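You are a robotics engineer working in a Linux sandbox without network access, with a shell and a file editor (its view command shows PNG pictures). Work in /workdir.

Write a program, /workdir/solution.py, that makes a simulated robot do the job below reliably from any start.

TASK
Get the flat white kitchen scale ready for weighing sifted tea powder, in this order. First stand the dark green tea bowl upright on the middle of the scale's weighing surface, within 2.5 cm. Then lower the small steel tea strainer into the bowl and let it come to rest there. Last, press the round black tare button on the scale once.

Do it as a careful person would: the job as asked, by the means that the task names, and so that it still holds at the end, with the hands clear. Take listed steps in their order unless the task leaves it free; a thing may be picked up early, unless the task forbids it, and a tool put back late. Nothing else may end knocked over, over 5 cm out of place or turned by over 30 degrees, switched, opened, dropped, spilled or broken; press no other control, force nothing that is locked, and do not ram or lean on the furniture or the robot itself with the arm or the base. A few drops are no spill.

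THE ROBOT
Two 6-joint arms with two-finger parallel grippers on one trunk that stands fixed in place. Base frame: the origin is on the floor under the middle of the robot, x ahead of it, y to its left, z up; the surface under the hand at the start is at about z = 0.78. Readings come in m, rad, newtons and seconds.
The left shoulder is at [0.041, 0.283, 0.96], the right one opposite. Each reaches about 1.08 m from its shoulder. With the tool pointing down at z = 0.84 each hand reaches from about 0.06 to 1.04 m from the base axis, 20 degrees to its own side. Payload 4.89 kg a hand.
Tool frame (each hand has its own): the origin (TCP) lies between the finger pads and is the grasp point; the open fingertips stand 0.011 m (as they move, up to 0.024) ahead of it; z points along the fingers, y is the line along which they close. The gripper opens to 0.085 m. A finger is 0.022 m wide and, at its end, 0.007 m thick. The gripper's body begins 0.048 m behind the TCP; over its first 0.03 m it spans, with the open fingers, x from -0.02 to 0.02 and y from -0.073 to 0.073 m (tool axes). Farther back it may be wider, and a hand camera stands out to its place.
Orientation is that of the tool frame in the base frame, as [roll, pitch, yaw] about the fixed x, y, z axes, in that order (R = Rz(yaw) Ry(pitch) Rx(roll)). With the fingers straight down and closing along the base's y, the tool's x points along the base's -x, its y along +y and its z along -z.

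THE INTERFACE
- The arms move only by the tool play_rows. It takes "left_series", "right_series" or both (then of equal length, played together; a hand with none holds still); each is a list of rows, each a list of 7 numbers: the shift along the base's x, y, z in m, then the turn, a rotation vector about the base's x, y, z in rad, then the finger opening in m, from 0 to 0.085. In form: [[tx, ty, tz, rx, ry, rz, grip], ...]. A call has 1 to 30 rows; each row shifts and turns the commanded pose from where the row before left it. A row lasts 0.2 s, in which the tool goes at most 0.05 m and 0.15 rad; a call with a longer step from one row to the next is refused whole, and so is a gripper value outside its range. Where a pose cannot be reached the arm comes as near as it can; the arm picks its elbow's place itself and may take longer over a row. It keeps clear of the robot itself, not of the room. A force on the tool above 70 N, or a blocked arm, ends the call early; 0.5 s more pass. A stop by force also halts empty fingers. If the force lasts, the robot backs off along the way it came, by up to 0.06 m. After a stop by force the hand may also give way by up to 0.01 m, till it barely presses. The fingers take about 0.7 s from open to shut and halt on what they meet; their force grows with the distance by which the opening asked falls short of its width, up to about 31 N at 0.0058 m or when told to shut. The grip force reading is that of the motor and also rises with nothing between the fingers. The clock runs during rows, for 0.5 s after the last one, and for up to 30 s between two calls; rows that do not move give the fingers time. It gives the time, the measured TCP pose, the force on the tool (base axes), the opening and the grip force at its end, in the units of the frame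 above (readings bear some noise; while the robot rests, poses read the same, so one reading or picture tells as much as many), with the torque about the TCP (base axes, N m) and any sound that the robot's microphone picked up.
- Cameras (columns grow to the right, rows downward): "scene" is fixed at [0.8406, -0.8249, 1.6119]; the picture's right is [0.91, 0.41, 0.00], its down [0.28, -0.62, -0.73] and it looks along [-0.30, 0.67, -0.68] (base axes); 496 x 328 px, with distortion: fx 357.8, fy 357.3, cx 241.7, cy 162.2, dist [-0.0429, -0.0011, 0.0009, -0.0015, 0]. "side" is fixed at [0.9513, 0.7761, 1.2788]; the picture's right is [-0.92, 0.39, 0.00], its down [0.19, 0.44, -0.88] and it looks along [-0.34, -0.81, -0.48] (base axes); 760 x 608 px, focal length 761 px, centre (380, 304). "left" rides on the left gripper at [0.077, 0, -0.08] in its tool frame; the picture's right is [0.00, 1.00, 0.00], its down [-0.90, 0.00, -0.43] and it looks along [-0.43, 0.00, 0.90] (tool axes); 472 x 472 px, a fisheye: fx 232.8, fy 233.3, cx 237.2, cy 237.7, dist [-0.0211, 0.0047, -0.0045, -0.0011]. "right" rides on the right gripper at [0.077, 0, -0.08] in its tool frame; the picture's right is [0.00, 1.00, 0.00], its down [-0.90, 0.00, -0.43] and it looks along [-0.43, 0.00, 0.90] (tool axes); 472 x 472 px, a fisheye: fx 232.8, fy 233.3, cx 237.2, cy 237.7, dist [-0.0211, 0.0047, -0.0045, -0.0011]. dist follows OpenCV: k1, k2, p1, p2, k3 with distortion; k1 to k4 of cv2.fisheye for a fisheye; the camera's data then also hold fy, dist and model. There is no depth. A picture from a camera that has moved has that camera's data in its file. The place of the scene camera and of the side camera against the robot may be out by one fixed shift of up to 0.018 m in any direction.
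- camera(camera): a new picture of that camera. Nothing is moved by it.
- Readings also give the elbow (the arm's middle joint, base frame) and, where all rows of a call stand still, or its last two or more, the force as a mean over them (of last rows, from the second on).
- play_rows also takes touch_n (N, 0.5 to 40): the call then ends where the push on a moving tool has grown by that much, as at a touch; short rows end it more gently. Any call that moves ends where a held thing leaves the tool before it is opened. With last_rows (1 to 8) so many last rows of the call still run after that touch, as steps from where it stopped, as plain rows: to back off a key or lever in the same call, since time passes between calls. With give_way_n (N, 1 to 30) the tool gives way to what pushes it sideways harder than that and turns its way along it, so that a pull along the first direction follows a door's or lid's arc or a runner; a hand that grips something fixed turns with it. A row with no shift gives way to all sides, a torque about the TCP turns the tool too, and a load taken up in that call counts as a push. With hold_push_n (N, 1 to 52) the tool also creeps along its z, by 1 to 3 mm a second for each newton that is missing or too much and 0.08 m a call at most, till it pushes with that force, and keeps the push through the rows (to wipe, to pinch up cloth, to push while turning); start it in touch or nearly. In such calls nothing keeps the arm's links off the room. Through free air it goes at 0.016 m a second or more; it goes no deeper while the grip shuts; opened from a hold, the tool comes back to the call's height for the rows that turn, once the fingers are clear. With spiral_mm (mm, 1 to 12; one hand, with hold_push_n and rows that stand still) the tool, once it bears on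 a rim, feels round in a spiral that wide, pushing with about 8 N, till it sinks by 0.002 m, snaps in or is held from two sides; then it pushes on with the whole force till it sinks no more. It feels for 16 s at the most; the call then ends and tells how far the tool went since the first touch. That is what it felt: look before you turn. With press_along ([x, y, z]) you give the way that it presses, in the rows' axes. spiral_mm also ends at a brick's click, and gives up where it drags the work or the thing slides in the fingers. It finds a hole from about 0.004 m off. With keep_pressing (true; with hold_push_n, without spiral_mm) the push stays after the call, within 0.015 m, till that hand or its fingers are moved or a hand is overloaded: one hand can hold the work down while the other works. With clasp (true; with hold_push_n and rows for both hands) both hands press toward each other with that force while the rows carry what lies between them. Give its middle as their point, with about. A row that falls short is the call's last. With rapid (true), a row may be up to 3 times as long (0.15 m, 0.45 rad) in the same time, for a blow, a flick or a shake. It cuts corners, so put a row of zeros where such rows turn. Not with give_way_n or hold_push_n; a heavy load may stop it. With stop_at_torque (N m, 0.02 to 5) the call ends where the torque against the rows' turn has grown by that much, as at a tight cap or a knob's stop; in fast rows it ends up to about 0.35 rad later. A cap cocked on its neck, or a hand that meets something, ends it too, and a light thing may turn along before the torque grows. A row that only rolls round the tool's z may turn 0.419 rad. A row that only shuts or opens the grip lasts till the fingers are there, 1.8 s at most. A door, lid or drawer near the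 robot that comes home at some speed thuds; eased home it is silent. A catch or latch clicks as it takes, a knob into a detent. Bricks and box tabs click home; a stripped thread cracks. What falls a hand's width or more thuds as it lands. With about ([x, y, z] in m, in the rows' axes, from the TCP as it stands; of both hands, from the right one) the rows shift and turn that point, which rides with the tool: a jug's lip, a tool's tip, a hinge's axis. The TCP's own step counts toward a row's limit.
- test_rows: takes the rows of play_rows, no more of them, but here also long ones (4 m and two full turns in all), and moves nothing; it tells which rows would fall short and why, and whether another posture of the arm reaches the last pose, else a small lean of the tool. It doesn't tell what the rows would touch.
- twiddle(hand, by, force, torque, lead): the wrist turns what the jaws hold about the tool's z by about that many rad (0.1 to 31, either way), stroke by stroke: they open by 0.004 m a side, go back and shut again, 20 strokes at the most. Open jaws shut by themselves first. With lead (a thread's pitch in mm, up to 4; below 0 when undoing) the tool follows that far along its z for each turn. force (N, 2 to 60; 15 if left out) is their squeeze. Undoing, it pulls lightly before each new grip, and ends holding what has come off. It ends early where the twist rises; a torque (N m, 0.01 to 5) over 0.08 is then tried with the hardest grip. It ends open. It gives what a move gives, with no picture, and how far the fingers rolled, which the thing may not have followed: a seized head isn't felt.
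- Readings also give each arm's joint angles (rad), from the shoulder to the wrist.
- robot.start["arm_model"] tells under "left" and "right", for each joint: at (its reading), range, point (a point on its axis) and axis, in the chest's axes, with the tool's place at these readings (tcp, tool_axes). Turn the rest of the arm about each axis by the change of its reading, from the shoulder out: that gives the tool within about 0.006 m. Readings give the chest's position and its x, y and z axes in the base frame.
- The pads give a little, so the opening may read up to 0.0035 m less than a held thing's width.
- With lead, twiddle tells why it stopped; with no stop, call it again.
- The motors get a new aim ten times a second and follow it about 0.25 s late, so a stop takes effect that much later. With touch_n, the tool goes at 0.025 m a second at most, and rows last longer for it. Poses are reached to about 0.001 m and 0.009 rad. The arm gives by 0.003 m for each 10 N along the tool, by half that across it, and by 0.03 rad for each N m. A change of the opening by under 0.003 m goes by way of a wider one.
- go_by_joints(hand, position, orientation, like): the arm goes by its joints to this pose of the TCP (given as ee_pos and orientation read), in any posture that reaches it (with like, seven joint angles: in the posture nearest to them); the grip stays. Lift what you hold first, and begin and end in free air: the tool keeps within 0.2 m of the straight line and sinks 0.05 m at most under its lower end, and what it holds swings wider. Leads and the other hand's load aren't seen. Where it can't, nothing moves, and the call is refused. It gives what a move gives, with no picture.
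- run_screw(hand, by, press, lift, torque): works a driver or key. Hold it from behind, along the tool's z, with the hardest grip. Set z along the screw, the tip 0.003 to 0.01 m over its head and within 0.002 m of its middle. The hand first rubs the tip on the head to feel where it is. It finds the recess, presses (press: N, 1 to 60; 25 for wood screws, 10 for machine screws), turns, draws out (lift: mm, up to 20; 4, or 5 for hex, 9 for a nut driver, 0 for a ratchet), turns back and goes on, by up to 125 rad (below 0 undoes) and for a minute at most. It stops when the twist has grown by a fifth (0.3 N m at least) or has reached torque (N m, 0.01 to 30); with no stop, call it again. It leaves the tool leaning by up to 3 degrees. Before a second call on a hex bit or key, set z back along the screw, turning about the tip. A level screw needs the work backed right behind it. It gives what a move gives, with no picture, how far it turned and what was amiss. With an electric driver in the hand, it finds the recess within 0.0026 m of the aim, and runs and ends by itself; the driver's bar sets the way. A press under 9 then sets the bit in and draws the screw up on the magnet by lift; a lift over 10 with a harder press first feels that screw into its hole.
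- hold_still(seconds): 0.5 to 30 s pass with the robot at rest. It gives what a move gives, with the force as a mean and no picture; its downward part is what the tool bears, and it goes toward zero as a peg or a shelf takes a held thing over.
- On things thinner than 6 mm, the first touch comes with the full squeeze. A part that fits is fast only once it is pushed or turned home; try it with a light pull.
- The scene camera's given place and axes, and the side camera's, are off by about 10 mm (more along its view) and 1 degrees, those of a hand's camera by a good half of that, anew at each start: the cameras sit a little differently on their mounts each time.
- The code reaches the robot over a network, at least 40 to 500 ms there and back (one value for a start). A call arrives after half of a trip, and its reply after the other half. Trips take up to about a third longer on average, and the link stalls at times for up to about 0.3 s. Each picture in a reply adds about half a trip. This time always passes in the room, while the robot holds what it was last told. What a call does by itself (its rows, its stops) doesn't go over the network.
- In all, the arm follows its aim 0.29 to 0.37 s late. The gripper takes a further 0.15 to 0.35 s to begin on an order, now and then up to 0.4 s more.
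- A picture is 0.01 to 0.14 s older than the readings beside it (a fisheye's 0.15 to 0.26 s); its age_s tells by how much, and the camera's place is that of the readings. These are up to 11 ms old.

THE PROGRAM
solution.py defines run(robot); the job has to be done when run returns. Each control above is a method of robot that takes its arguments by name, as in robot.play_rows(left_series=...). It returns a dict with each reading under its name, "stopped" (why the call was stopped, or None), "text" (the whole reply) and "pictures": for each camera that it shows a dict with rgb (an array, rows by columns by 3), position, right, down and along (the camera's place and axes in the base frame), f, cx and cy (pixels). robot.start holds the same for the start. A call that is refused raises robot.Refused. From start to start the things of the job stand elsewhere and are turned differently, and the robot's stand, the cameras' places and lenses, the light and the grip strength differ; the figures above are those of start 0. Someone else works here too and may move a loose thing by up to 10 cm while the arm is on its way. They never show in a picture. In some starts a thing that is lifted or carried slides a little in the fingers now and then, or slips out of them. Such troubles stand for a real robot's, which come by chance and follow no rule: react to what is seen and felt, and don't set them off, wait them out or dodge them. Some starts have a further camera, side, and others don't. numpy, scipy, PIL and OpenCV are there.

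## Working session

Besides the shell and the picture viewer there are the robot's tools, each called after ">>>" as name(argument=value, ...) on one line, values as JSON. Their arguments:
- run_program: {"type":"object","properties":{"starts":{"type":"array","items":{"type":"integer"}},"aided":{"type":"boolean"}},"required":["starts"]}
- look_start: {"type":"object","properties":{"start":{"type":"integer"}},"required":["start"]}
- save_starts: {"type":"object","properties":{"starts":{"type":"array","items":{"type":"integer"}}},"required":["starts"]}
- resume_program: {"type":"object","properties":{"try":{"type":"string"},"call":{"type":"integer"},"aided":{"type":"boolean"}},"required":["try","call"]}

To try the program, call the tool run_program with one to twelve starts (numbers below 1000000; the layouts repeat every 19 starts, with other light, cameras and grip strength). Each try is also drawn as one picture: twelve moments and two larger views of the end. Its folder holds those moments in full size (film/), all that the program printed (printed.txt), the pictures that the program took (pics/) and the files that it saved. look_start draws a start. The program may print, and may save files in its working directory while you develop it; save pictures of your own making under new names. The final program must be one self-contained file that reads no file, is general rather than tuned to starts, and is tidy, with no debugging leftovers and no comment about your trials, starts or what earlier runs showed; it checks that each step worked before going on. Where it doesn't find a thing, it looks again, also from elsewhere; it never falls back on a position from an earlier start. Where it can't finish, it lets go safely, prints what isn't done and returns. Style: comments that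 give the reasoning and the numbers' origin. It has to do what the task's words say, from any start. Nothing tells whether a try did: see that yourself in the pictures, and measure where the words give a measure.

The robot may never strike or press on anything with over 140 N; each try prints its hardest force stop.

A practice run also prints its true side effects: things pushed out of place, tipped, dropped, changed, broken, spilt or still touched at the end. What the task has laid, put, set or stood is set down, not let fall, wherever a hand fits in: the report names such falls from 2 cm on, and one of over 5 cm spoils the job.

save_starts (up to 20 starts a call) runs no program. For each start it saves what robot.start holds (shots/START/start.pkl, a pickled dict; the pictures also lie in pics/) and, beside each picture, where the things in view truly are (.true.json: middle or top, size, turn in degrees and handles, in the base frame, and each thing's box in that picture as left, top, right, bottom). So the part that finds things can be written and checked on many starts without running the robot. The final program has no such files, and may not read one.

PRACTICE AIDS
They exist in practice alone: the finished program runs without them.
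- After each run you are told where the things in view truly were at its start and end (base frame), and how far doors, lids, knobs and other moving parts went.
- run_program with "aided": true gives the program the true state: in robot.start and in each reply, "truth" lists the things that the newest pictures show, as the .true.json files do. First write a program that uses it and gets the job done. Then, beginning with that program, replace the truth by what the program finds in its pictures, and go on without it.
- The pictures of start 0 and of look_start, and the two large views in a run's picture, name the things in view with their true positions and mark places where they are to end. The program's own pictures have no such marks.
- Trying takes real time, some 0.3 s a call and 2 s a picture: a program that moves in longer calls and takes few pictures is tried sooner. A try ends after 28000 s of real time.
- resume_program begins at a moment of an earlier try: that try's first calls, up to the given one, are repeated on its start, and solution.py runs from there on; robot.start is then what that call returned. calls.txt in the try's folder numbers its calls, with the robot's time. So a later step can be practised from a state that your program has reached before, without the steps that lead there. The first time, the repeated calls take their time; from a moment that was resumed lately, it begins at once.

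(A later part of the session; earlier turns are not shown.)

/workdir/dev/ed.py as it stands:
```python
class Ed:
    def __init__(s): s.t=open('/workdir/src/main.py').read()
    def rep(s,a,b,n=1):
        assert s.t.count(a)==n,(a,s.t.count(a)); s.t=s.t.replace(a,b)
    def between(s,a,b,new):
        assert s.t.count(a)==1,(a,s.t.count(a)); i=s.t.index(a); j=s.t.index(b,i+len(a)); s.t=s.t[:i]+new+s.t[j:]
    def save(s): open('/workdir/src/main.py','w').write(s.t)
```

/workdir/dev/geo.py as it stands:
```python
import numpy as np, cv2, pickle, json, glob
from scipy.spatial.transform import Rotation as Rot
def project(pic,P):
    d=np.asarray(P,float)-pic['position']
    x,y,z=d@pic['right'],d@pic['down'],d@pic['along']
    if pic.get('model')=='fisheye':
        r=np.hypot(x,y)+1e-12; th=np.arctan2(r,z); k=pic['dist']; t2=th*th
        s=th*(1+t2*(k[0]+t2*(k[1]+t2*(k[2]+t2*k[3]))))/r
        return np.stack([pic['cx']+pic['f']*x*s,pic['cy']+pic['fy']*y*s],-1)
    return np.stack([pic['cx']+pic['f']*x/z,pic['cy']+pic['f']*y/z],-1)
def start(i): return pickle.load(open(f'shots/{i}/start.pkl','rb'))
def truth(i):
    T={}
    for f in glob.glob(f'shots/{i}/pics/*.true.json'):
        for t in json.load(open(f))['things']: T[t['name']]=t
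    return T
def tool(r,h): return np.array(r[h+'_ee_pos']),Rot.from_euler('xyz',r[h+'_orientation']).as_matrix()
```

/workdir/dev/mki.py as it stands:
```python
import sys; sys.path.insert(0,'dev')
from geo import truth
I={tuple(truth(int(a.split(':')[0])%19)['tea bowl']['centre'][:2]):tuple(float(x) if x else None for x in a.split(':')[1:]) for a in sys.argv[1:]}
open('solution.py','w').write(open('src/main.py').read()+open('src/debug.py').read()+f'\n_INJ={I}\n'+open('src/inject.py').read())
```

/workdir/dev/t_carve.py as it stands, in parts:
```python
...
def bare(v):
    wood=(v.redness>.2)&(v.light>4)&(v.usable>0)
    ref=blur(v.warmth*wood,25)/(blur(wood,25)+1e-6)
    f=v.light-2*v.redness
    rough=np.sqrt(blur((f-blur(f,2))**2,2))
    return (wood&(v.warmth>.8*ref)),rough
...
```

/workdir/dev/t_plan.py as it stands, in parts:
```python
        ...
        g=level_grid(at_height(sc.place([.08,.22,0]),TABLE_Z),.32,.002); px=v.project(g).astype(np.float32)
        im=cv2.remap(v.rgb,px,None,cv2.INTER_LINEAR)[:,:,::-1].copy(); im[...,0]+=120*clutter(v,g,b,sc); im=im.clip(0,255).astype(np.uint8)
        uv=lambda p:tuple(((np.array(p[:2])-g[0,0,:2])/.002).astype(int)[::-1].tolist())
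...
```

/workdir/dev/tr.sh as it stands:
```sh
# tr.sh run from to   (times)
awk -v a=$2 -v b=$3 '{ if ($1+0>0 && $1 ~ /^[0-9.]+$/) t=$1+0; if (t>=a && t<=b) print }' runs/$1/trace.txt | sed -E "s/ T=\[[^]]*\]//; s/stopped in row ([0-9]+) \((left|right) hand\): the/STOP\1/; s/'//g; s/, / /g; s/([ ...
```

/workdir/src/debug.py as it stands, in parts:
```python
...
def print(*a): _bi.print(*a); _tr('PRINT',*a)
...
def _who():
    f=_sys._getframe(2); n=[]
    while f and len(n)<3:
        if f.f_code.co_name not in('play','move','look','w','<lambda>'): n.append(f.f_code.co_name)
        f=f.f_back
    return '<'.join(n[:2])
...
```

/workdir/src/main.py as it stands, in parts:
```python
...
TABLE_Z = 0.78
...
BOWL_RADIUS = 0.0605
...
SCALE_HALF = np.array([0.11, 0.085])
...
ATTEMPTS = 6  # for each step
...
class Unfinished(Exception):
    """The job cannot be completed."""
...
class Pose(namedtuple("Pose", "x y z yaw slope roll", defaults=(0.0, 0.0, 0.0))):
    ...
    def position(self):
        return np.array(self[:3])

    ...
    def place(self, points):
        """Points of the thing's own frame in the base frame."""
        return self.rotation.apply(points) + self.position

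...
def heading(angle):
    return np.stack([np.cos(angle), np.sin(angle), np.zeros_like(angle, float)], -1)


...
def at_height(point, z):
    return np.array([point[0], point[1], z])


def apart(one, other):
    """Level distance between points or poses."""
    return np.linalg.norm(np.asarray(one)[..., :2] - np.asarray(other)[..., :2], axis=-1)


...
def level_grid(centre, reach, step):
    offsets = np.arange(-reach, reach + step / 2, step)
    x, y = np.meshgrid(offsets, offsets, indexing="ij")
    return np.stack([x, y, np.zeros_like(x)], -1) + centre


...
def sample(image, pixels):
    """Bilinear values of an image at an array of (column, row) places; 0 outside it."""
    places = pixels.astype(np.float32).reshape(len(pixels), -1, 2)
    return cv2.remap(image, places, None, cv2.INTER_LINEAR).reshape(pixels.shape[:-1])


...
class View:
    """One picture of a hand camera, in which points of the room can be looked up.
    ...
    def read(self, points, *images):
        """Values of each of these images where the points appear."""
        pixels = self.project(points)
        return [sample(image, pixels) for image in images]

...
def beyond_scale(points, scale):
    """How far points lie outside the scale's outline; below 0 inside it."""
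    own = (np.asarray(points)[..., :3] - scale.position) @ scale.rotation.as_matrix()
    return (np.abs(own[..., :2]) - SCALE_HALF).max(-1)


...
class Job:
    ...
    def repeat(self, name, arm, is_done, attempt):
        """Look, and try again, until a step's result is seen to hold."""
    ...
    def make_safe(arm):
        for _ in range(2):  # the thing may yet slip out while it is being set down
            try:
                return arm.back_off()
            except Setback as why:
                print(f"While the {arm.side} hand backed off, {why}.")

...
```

View /workdir/dev/v.png

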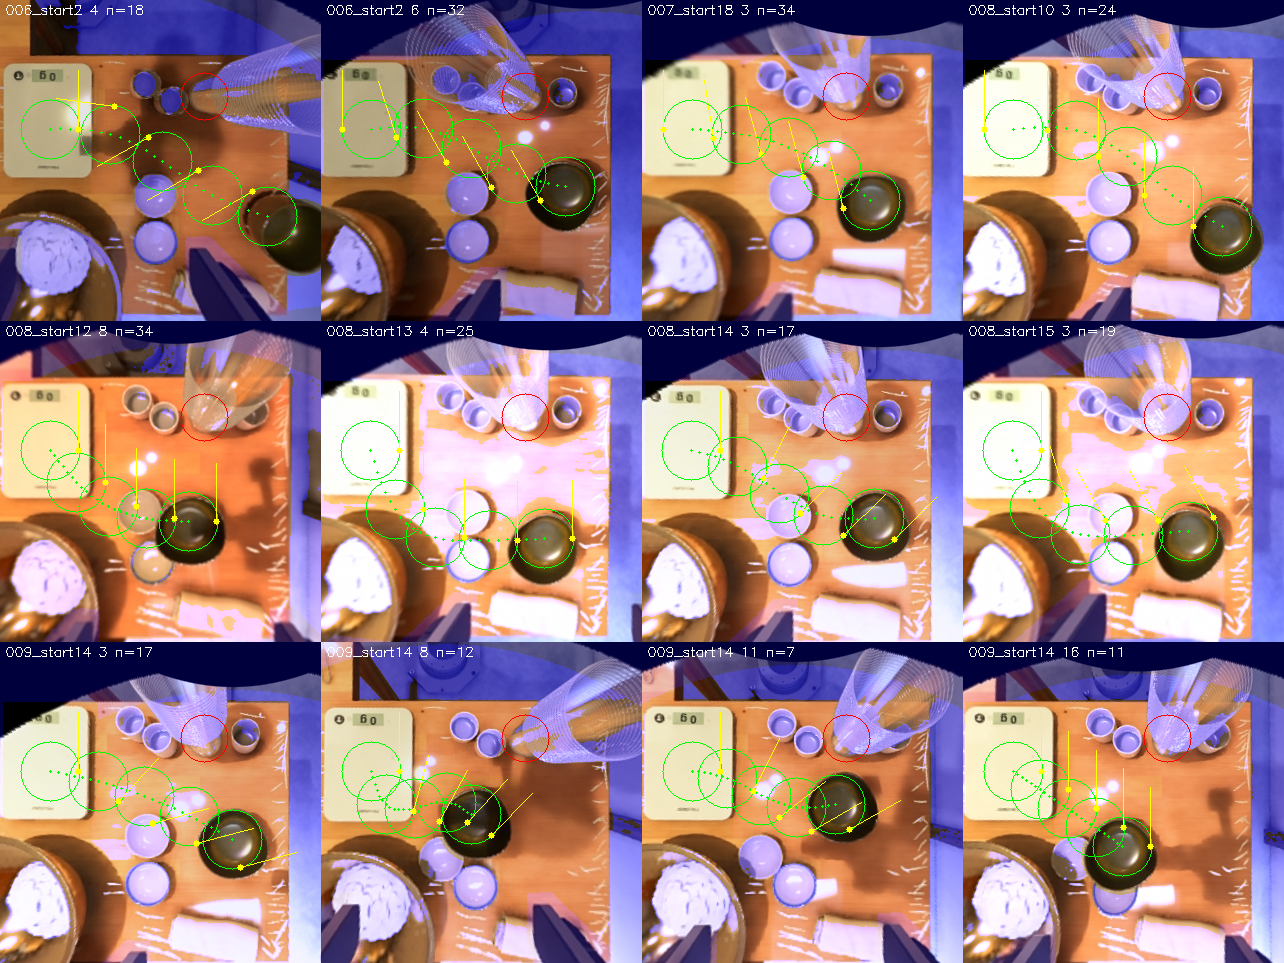

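```bash
cd /workdir && python3 - <<'E'
import sys; sys.path.insert(0,'dev')
from ed import Ed
e=Ed()
e.between('def clutter(view, places, bowl, scale):','def bowl_plans','''def clutter_map(view, bowl, scale):
    """A function of places that gives 0 over bare table, 1 where it is taken or ends, and half
    where it does not show. The bowl's own place and the scale count as bare."""
    step = 0.005
    grid = level_grid(at_height((bowl.position + scale.position) / 2, TABLE_Z), 0.45, step)
    warmth, light, seen = view.read(grid, view.warmth, view.light, view.usable)
    at_rim = view.position + (grid - view.position) * (view.position[2] - bowl.z) / (view.position[2] - TABLE_Z)
    own = (np.minimum(apart(grid, bowl), apart(at_rim, bowl)) < BOWL_RADIUS) | (beyond_scale(grid, scale) < 0.01)
    # Most of what is lit between the two is wood. Crockery has about half of its warmth.
    between = (apart(grid, grid.mean((0, 1))) < 0.2) & (light > View.DARK) & ~own
    pale = (warmth < 0.7 * np.median(warmth[between])) & ~own
    taken = ndimage.binary_opening(pale, np.ones((7, 7)))  # a lamp's glare is under 35 mm across
    plan = np.where(seen > 0.5, taken, 0.5 * ~own).astype(np.float32)
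    return lambda places: sample(plan, (places - grid[0, 0])[..., 1::-1] / step)


''')
e.rep('''np.linspace(-0.25, 0.25, 11), np.linspace(-0.12, 0.12, 7)''','''np.linspace(-0.3, 0.3, 13), np.linspace(-0.15, 0.15, 7)''')
e.rep('''bowed by up to a quarter of its length''','''bowed by up to 0.3 of its length''')
e.rep('''    plans = []
    for yaw, side in product(np.radians(range(60, 301, 15)), (1, -1)):''','''    behind = turned * np.maximum(0, (ways - scale.position) @ heading(scale.yaw) + BOWL_RADIUS - SCALE_HALF[0])
    clutter = clutter_map(view, bowl, scale)
    plans = []
    for yaw, side in product(np.radians(range(60, 301, 15)), (1, -1)):''')
e.rep('''    # Over the scale the hand turns its camera to the display, away from what stands behind.
''','''    # Near the scale, the bowl keeps within its length and the hand turns its camera to the display:
    # both stay off what stands behind it.
''')
e.rep('clutter(view, (ways + 0.015 * to_wall)[:, :, None] + footprint, bowl, scale)','clutter((ways + 0.015 * to_wall)[:, :, None] + footprint)')
e.rep('clutter(view, bowl.position + 0.09 * to_wall[0] + footprint / 3, bowl, scale)','clutter(bowl.position + 0.09 * to_wall[0] + footprint / 3)')
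e.rep('''+ beside + 0.15 * abs(yaw - np.pi)''','''+ 20 * behind.max(1)
        costs += beside + 0.15 * abs(yaw - np.pi)''')
e.save()
E
sed -i 's/clutter(v,g,b,sc)/clutter_map(v,b,sc)(g)/' dev/t_plan.py; python3 dev/t_plan.py
```

```text
[0.06 0.42 0.78] [2, 5, 2, 4, 7, 3, 5, 1, 3, 7, 4, 0, 6, 3, 5, 8, 2, 8, 4, 3, 7, 8, 3, 4, 2, 5, 8, 6] 0.07829856872558594 28
```

View /workdir/dev/v.png

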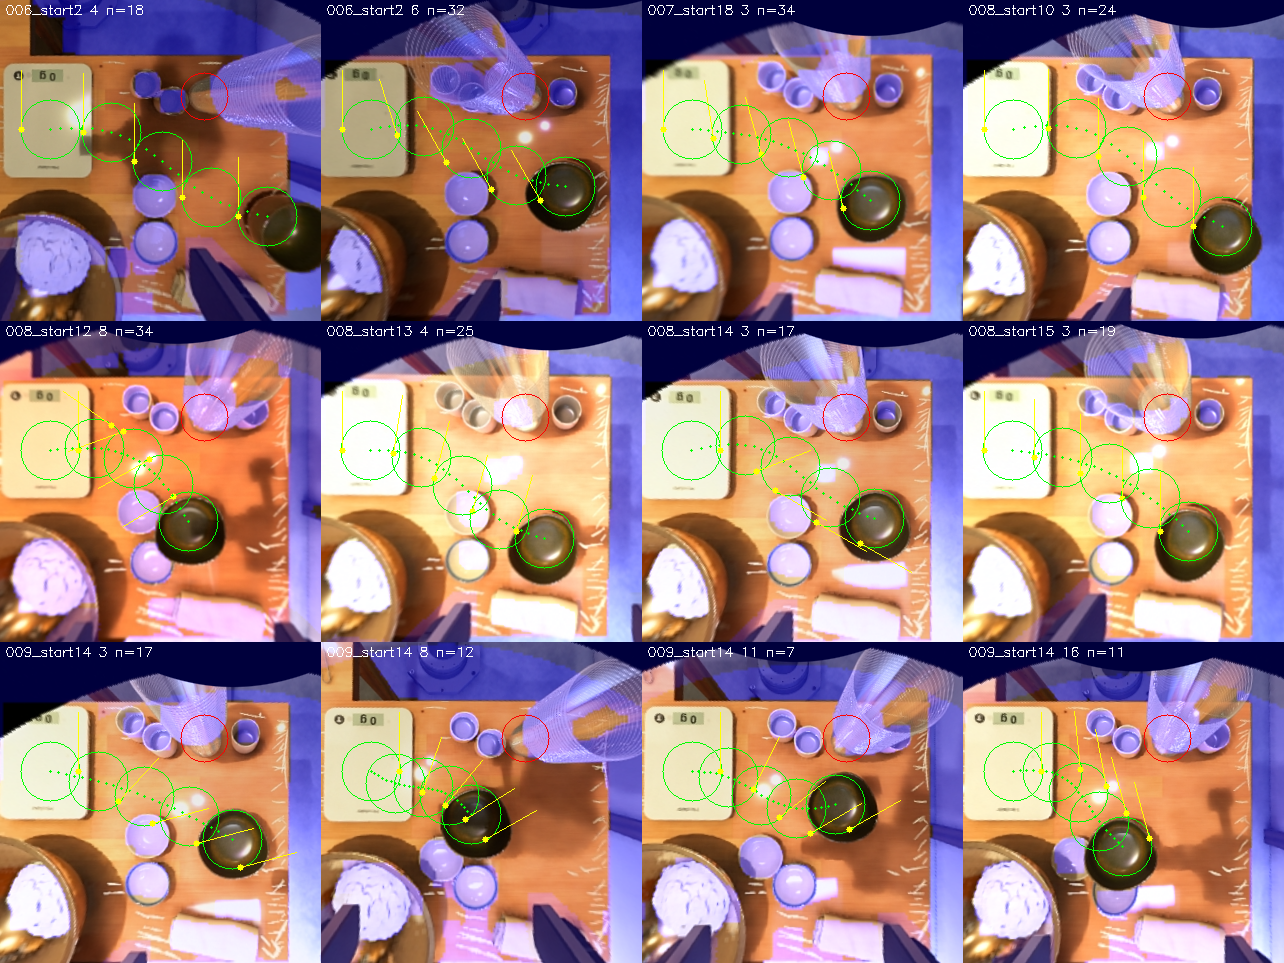

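```bash
cd /workdir && python3 - <<'E'
import sys; sys.path.insert(0,'dev')
from ed import Ed
e=Ed()
e.rep('warmth < 0.7 * np.median','warmth < 0.75 * np.median')
e.between('    def repeat(self, name, arm, is_done, attempt):','''            raise Unfinished(f"the {name} is not in place''','''    def repeat(self, name, arm, is_in_place, put_in_place):
        """Look, and try again, until a thing has been set down and is seen to be in its place."""
        set_down = False  # what has only fallen into place is taken up again
        for _ in range(ATTEMPTS):
            try:
                if is_in_place() and set_down:
                    return
                set_down = False
                put_in_place()
                set_down = True
            except Setback as why:
                print(f"Trying the {name} again: {why}.")
                self.make_safe(arm)
        if not is_in_place():
''')
e.rep('ATTEMPTS = 6 ','ATTEMPTS = 8 ')
e.save()
E
sed -i "s/'w','<lambda>')/'w','<lambda>','_p')/" src/debug.py
python3 dev/mki.py 14:0.2:0.11 13:0.25:0.08 3:0.125:0.055 5::0.03; python3 -c "import solution"
```

```text
(no output)
```

>>> run_program(starts=[14,13,3,5], aided=true)

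```text
start 14: the program ran to its end; ended at 155 s after 91 calls; force stops 0; side effects: none; picture: runs/010_start14/film.png
truly, at the start (base frame, m): tea bowl middle [0.831, 0.238, 0.81], turned -22.0 degrees; kitchen scale pan top [0.698, -0.13, 0.798], turned -90.0 degrees; tea strainer middle [0.423, -0.227, 0.804], turned -176.0 degrees; kitchen scale tare button middle [0.594, -0.185, 0.799], slid to -0.0 (shut 0.0, open 0.002); plastic cup middle [0.632, 0.179, 0.926], turned -90.0 degrees; plastic cup middle [0.632, 0.179, 0.921], turned -90.0 degrees; plastic cup middle [0.632, 0.179, 0.916], turned -90.0 degrees; plastic cup middle [0.632, 0.179, 0.911], turned -90.0 degrees; plastic cup middle [0.632, 0.179, 0.906], turned -90.0 degrees; plastic cup middle [0.632, 0.179, 0.901], turned -90.0 degrees; plastic cup middle [0.632, 0.179, 0.896], turned -90.0 degrees; plastic cup middle [0.632, 0.179, 0.891], turned -90.0 degrees; plastic cup middle [0.632, 0.179, 0.886], turned -90.0 degrees; plastic cup middle [0.632, 0.179, 0.881], turned -90.0 degrees; plastic cup middle [0.632, 0.179, 0.876], turned -90.0 degrees; plastic cup middle [0.632, 0.179, 0.872], turned -90.0 degrees
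truly, at the end (base frame, m): tea bowl middle [0.698, -0.126, 0.828], turned 34.0 degrees; kitchen scale pan top [0.698, -0.13, 0.798], turned -90.0 degrees; tea strainer middle [0.7, -0.171, 0.855], turned 88.0 degrees; kitchen scale tare button middle [0.594, -0.185, 0.799], slid to -0.0 (shut 0.0, open 0.002); plastic cup middle [0.632, 0.179, 0.926], turned -90.0 degrees; plastic cup middle [0.632, 0.179, 0.921], turned -90.0 degrees; plastic cup middle [0.632, 0.179, 0.916], turned -90.0 degrees; plastic cup middle [0.632, 0.179, 0.911], turned -90.0 degrees; plastic cup middle [0.632, 0.179, 0.906], turned -90.0 degrees; plastic cup middle [0.632, 0.179, 0.901], turned -90.0 degrees; plastic cup middle [0.632, 0.179, 0.896], turned -90.0 degrees; plastic cup middle [0.632, 0.179, 0.891], turned -90.0 degrees; plastic cup middle [0.632, 0.179, 0.886], turned -90.0 degrees; plastic cup middle [0.632, 0.179, 0.881], turned -90.0 degrees; plastic cup middle [0.632, 0.179, 0.876], turned -90.0 degrees; plastic cup middle [0.632, 0.179, 0.872], turned -90.0 degrees
truly, parts that move: kitchen scale tare button slides from 0 (shut) to 2 (open) mm: -0 at the start, -0 to -0 on the way, -0 at the end
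inject {'left': 0.2, 'right': 0.11}
Trying the bowl again: it slipped out of the fingers.
Trying the strainer again: it slipped out of the fingers.
Done: the bowl stands 4 mm from the middle of the scale, the strainer rests in it, and tare is pressed.

start 13: the program ran to its end; ended at 217 s after 137 calls; force stops 0; side effects: none; picture: runs/010_start13/film.png
truly, at the start (base frame, m): tea bowl middle [0.876, 0.269, 0.81], turned 79.0 degrees; kitchen scale pan top [0.698, -0.08, 0.798], turned -90.0 degrees; tea strainer middle [0.291, -0.449, 0.804], turned -111.0 degrees; kitchen scale tare button middle [0.594, -0.135, 0.799], slid to -0.0 (shut 0.0, open 0.002); plastic cup middle [0.632, 0.229, 0.926], turned -90.0 degrees; plastic cup middle [0.632, 0.229, 0.921], turned -90.0 degrees; plastic cup middle [0.632, 0.229, 0.916], turned -90.0 degrees; plastic cup middle [0.632, 0.229, 0.911], turned -90.0 degrees; plastic cup middle [0.632, 0.229, 0.906], turned -90.0 degrees; plastic cup middle [0.632, 0.229, 0.901], turned -90.0 degrees; plastic cup middle [0.632, 0.229, 0.896], turned -90.0 degrees; plastic cup middle [0.632, 0.229, 0.891], turned -90.0 degrees; plastic cup middle [0.632, 0.229, 0.886], turned -90.0 degrees; plastic cup middle [0.632, 0.229, 0.881], turned -90.0 degrees; plastic cup middle [0.632, 0.229, 0.876], turned -90.0 degrees; plastic cup middle [0.632, 0.229, 0.872], turned -90.0 degrees
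truly, at the end (base frame, m): tea bowl middle [0.701, -0.078, 0.828], turned 78.0 degrees; kitchen scale pan top [0.698, -0.08, 0.798], turned -90.0 degrees; tea strainer middle [0.704, -0.123, 0.855], turned 92.0 degrees; kitchen scale tare button middle [0.594, -0.135, 0.799], slid to -0.0 (shut 0.0, open 0.002); plastic cup middle [0.632, 0.229, 0.926], turned -90.0 degrees; plastic cup middle [0.632, 0.229, 0.921], turned -90.0 degrees; plastic cup middle [0.632, 0.229, 0.916], turned -90.0 degrees; plastic cup middle [0.632, 0.229, 0.911], turned -90.0 degrees; plastic cup middle [0.632, 0.229, 0.906], turned -90.0 degrees; plastic cup middle [0.632, 0.229, 0.901], turned -90.0 degrees; plastic cup middle [0.632, 0.229, 0.896], turned -90.0 degrees; plastic cup middle [0.632, 0.229, 0.891], turned -90.0 degrees; plastic cup middle [0.632, 0.229, 0.886], turned -90.0 degrees; plastic cup middle [0.632, 0.229, 0.881], turned -90.0 degrees; plastic cup middle [0.632, 0.229, 0.876], turned -90.0 degrees; plastic cup middle [0.632, 0.229, 0.872], turned -90.0 degrees
truly, parts that move: kitchen scale tare button slides from 0 (shut) to 2 (open) mm: -0 at the start, -0 to -0 on the way, -0 at the end
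inject {'left': 0.25, 'right': 0.08}
Trying the bowl again: it slipped out of the fingers.
Trying the strainer again: it is no longer where it was.
Trying the strainer again: it slipped out of the fingers.
Trying the strainer again: it is no longer where it was.
Done: the bowl stands 6 mm from the middle of the scale, the strainer rests in it, and tare is pressed.

start 3: the program ran to its end; ended at 248 s after 113 calls; force stops 0; side effects: glove was pushed out of place; glove was pushed out of place; picture: runs/010_start3/film.png
truly, at the start (base frame, m): tea bowl middle [0.813, 0.313, 0.81], turned 122.0 degrees; kitchen scale pan top [0.698, -0.08, 0.798], turned -90.0 degrees; tea strainer middle [0.343, -0.317, 0.804], turned -112.0 degrees; kitchen scale tare button middle [0.594, -0.135, 0.799], slid to -0.0 (shut 0.0, open 0.002); plastic cup middle [0.632, 0.229, 0.926], turned -90.0 degrees; plastic cup middle [0.632, 0.229, 0.921], turned -90.0 degrees; plastic cup middle [0.632, 0.229, 0.916], turned -90.0 degrees; plastic cup middle [0.632, 0.229, 0.911], turned -90.0 degrees; plastic cup middle [0.632, 0.229, 0.906], turned -90.0 degrees; plastic cup middle [0.632, 0.229, 0.901], turned -90.0 degrees; plastic cup middle [0.632, 0.229, 0.896], turned -90.0 degrees; plastic cup middle [0.632, 0.229, 0.891], turned -90.0 degrees; plastic cup middle [0.632, 0.229, 0.886], turned -90.0 degrees; plastic cup middle [0.632, 0.229, 0.881], turned -90.0 degrees; plastic cup middle [0.632, 0.229, 0.876], turned -90.0 degrees; plastic cup middle [0.632, 0.229, 0.872], turned -90.0 degrees
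truly, at the end (base frame, m): tea bowl middle [0.698, -0.084, 0.828], turned 86.0 degrees; kitchen scale pan top [0.698, -0.081, 0.798], turned -90.0 degrees; tea strainer middle [0.699, -0.125, 0.855], turned 91.0 degrees; kitchen scale tare button middle [0.594, -0.135, 0.799], slid to -0.0 (shut 0.0, open 0.002); plastic cup middle [0.632, 0.229, 0.926], turned -90.0 degrees; plastic cup middle [0.632, 0.229, 0.921], turned -90.0 degrees; plastic cup middle [0.632, 0.229, 0.916], turned -90.0 degrees; plastic cup middle [0.632, 0.229, 0.911], turned -90.0 degrees; plastic cup middle [0.632, 0.229, 0.906], turned -90.0 degrees; plastic cup middle [0.632, 0.229, 0.901], turned -90.0 degrees; plastic cup middle [0.632, 0.229, 0.896], turned -90.0 degrees; plastic cup middle [0.632, 0.229, 0.891], turned -90.0 degrees; plastic cup middle [0.632, 0.229, 0.886], turned -90.0 degrees; plastic cup middle [0.632, 0.229, 0.881], turned -90.0 degrees; plastic cup middle [0.632, 0.229, 0.876], turned -90.0 degrees; plastic cup middle [0.632, 0.229, 0.872], turned -90.0 degrees
truly, parts that move: kitchen scale tare button slides from 0 (shut) to 2 (open) mm: -0 at the start, -0 to -0 on the way, -0 at the end
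inject {'left': 0.125, 'right': 0.055}
Trying the bowl again: it slipped out of the fingers.
Trying the bowl again: the arm fell short.
Trying the strainer again: it slipped out of the fingers.
Done: the bowl stands 5 mm from the middle of the scale, the strainer rests in it, and tare is pressed.

start 5: the program ran to its end; ended at 158 s after 80 calls; force stops 0; side effects: none; picture: runs/010_start5/film.png
truly, at the start (base frame, m): tea bowl middle [0.821, 0.384, 0.81], turned 57.0 degrees; kitchen scale pan top [0.698, -0.03, 0.798], turned -90.0 degrees; tea strainer middle [0.475, -0.387, 0.804], turned 106.0 degrees; kitchen scale tare button middle [0.594, -0.085, 0.799], slid to -0.0 (shut 0.0, open 0.002); plastic cup middle [0.632, 0.279, 0.926], turned -90.0 degrees; plastic cup middle [0.632, 0.279, 0.921], turned -90.0 degrees; plastic cup middle [0.632, 0.279, 0.916], turned -90.0 degrees; plastic cup middle [0.632, 0.279, 0.911], turned -90.0 degrees; plastic cup middle [0.632, 0.279, 0.906], turned -90.0 degrees; plastic cup middle [0.632, 0.279, 0.901], turned -90.0 degrees; plastic cup middle [0.632, 0.279, 0.896], turned -90.0 degrees; plastic cup middle [0.632, 0.279, 0.891], turned -90.0 degrees; plastic cup middle [0.632, 0.279, 0.886], turned -90.0 degrees; plastic cup middle [0.632, 0.279, 0.881], turned -90.0 degrees; plastic cup middle [0.632, 0.279, 0.876], turned -90.0 degrees; plastic cup middle [0.632, 0.279, 0.872], turned -90.0 degrees
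truly, at the end (base frame, m): tea bowl middle [0.701, -0.032, 0.828], turned 39.0 degrees; kitchen scale pan top [0.698, -0.03, 0.798], turned -90.0 degrees; tea strainer middle [0.706, -0.074, 0.855], turned 91.0 degrees; kitchen scale tare button middle [0.594, -0.085, 0.799], slid to -0.0 (shut 0.0, open 0.002); plastic cup middle [0.632, 0.279, 0.926], turned -90.0 degrees; plastic cup middle [0.632, 0.279, 0.921], turned -90.0 degrees; plastic cup middle [0.632, 0.279, 0.916], turned -90.0 degrees; plastic cup middle [0.632, 0.279, 0.911], turned -90.0 degrees; plastic cup middle [0.632, 0.279, 0.906], turned -90.0 degrees; plastic cup middle [0.632, 0.279, 0.901], turned -90.0 degrees; plastic cup middle [0.632, 0.279, 0.896], turned -90.0 degrees; plastic cup middle [0.632, 0.279, 0.891], turned -90.0 degrees; plastic cup middle [0.632, 0.279, 0.886], turned -90.0 degrees; plastic cup middle [0.632, 0.279, 0.881], turned -90.0 degrees; plastic cup middle [0.632, 0.279, 0.876], turned -90.0 degrees; plastic cup middle [0.632, 0.279, 0.872], turned -90.0 degrees
truly, parts that move: kitchen scale tare button slides from 0 (shut) to 2 (open) mm: -0 at the start, -0 to -0 on the way, -0 at the end
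inject {'left': None, 'right': 0.03}
Trying the strainer again: it slipped out of the fingers.
Done: the bowl stands 8 mm from the middle of the scale, the strainer rests in it, and tare is pressed.
```

```bash
cd /workdir && for r in 14 13 3 5; do echo == $r; bash dev/tr.sh 010_start$r 0 999 | sed 's/(bowl[^)]*)//' | grep -A22 "strainer again: it slipped" | grep "look \|strainer \.\|set_grip\|PRINT\|fit_held" | head -12 | cut -c1-130; done; echo; bash dev/tr.sh 010_start3 0 999 | sed 's/(strainer.*//' | grep -B16 "fell short" | cut -c1-150; bash dev/tr.sh 010_start3 0 999 | grep -n "look " | tail -14 | cut -c1-20 | tr '\n' ' '
```

```text
== 14
PRINT Trying the strainer again: it slipped out of the fingers.
 look 23 right 1.0  (strainer [.701 -.331 .804] 90.0 1)
 find_strainer .48 [.699 -.276 .815 | 90 14 0]
 look 24 right 1.0  (strainer [.701 -.331 .804] 90.0 1)
 find_strainer .95 [.701 -.286 .815 | 90 14 0]
 fit_strainer .95 [.701 -.286 .815 | 90 14 1]
 look 25 right 1.0  (strainer [.701 -.331 .804] 90.0 1)
 fit_strainer .73 [.698 -.288 .818 | 91 25 -4]
 109.9 r set_grip [.699 -.373 .807 | 89 1 0] w=.0183 F=[-.02 .09 .33] 
 look 26 right 1.0  (strainer [.701 -.332 .903] 89.0 2)
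 fit_held 1.00 [.702 -.288 .916 | 90 15 1]
 look 27 right 1.0  (strainer [.7 -.167 .923] 88.0 35)
== 13
PRINT Trying the strainer again: it slipped out of the fingers.
 look 27 right .94  (strainer [.706 -.267 .804] 90.0 0)
 find_strainer .58 [.705 -.221 .815 | 90 14 0]
 look 28 right .94  (strainer [.706 -.267 .804] 90.0 0)
 find_strainer .85 [.706 -.223 .815 | 91 14 0]
 fit_strainer .85 [.706 -.223 .815 | 91 14 0]
 look 29 right .94  (strainer [.706 -.267 .804] 90.0 0)
 fit_strainer .74 [.707 -.223 .817 | 90 14 1]
 128.9 r set_grip [.706 -.312 .810 | 91 -0 0] w=.018 F=[.01 .0 -.15] 
 look 30 right .94  (strainer [.706 -.266 .899] 91.0 5)
 fit_held 1.00 [.706 -.223 .910 | 91 11 -0]
 look 31 right .94  (strainer [.701 -.116 .919] 90.0 35)
== 3
PRINT Trying the strainer again: it slipped out of the fingers.
 look 27 right 1.0  (strainer [.703 -.263 .804] 86.0 4)
 find_strainer .41 [.707 -.219 .815 | 85 14 0]
 look 28 right 1.0  (strainer [.703 -.263 .804] 86.0 4)
 find_strainer .50 [.705 -.214 .815 | 86 14 0]
 look 29 right 1.0  (strainer [.703 -.263 .804] 86.0 4)
 find_strainer .31 [.705 -.221 .815 | 30 14 0]
 look 30 right 1.0  (strainer [.703 -.263 .804] 86.0 4)
 find_strainer .30 [.707 -.217 .815 | 267 14 0]
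 look 31 right 1.0  (strainer [.703 -.263 .804] 86.0 4)
 find_strainer .52 [.706 -.222 .815 | 87 14 0]
 look 32 right 1.0  (strainer [.703 -.263 .804] 86.0 4)
== 5
PRINT Trying the strainer again: it slipped out of the fingers.
 look 18 right .95  (strainer [.711 -.224 .804] 88.0 2)
 find_strainer .52 [.712 -.174 .815 | 89 14 0]
 look 19 right .95  (strainer [.711 -.224 .804] 88.0 2)
 find_strainer .69 [.712 -.181 .815 | 88 14 0]
 fit_strainer .69 [.711 -.181 .815 | 88 14 -0]
 look 20 right .95  (strainer [.711 -.224 .804] 88.0 2)
 fit_strainer .79 [.710 -.182 .820 | 89 15 -1]
 108.7 r set_grip [.711 -.271 .808 | 88 -0 -0] w=.0178 F=[-.18 -.11 -.04] 
 look 21 right .95  (strainer [.713 -.223 .903] 88.0 1)
 fit_held .96 [.714 -.180 .915 | 86 13 1]
 look 22 right .95  (strainer [.705 -.071 .92] 91.0 32)

 38.1 l travel [.727 .001 1.070 | 180 0 -0] w=.085 F=[.6 -.1 -.3] 
 look 8 left .95 (bowl [.717 .034 .817] 77.0 24) 
 find_bowl .64 [.718 .040 .837 | 0 0 0]
 find_stack [.63439515 .22618096 .78 ]
 42.6 l travel [.718 .096 .918 | 180 -0 4] w=.085 F=[-.4 .6 -.6] 
 look 9 left .95 (bowl [.717 .034 .817] 77.0 24) 
 find_bowl .75 [.720 .040 .837 | 0 0 0]
 fit_bowl .95 [.721 .047 .836 | 0 5 -30]
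 45.2 l grip_bowl [.722 .097 .843 | 180 -0 4] w=.0504 F=[.4 .5 .3] 
 look 10 left .95 (bowl [.717 .034 .817] 77.0 24) 
 fit_bowl .90 [.722 .047 .836 | 0 5 -30]
 49.7 l grip_bowl [.723 .097 .809 | 180 -0 4] w=.0504 F=[-.5 -.2 -.2] 
 look 11 left .95 (bowl [.717 .034 .817] 77.0 24) 
 fit_bowl .59 [.721 .049 .836 | 0 5 -30]
 52.8 l set_grip [.725 .096 .820 | 180 -1 6] w=.0161 F=[-1.27 -.64 12.1] 
 55.5 l move_bowl [.717 .098 .875 | 180 1 1] w=.0066 F=[-.4 1.1 -2.5] 
PRINT Trying the bowl again: the arm fell short.
108: look 25 right 1 111: look 26 right 1 117: look 27 right 1 120: look 28 right 1 123: look 29 right 1 126: look 30 right 1 129: look 31 right 1 132: look 32 right 1 136: look 33 right 1 141: look 34 right 1 144: look 35 right 1 154: look 36 right 1 159: look 37 right 1 164: look 38 right 1 
```

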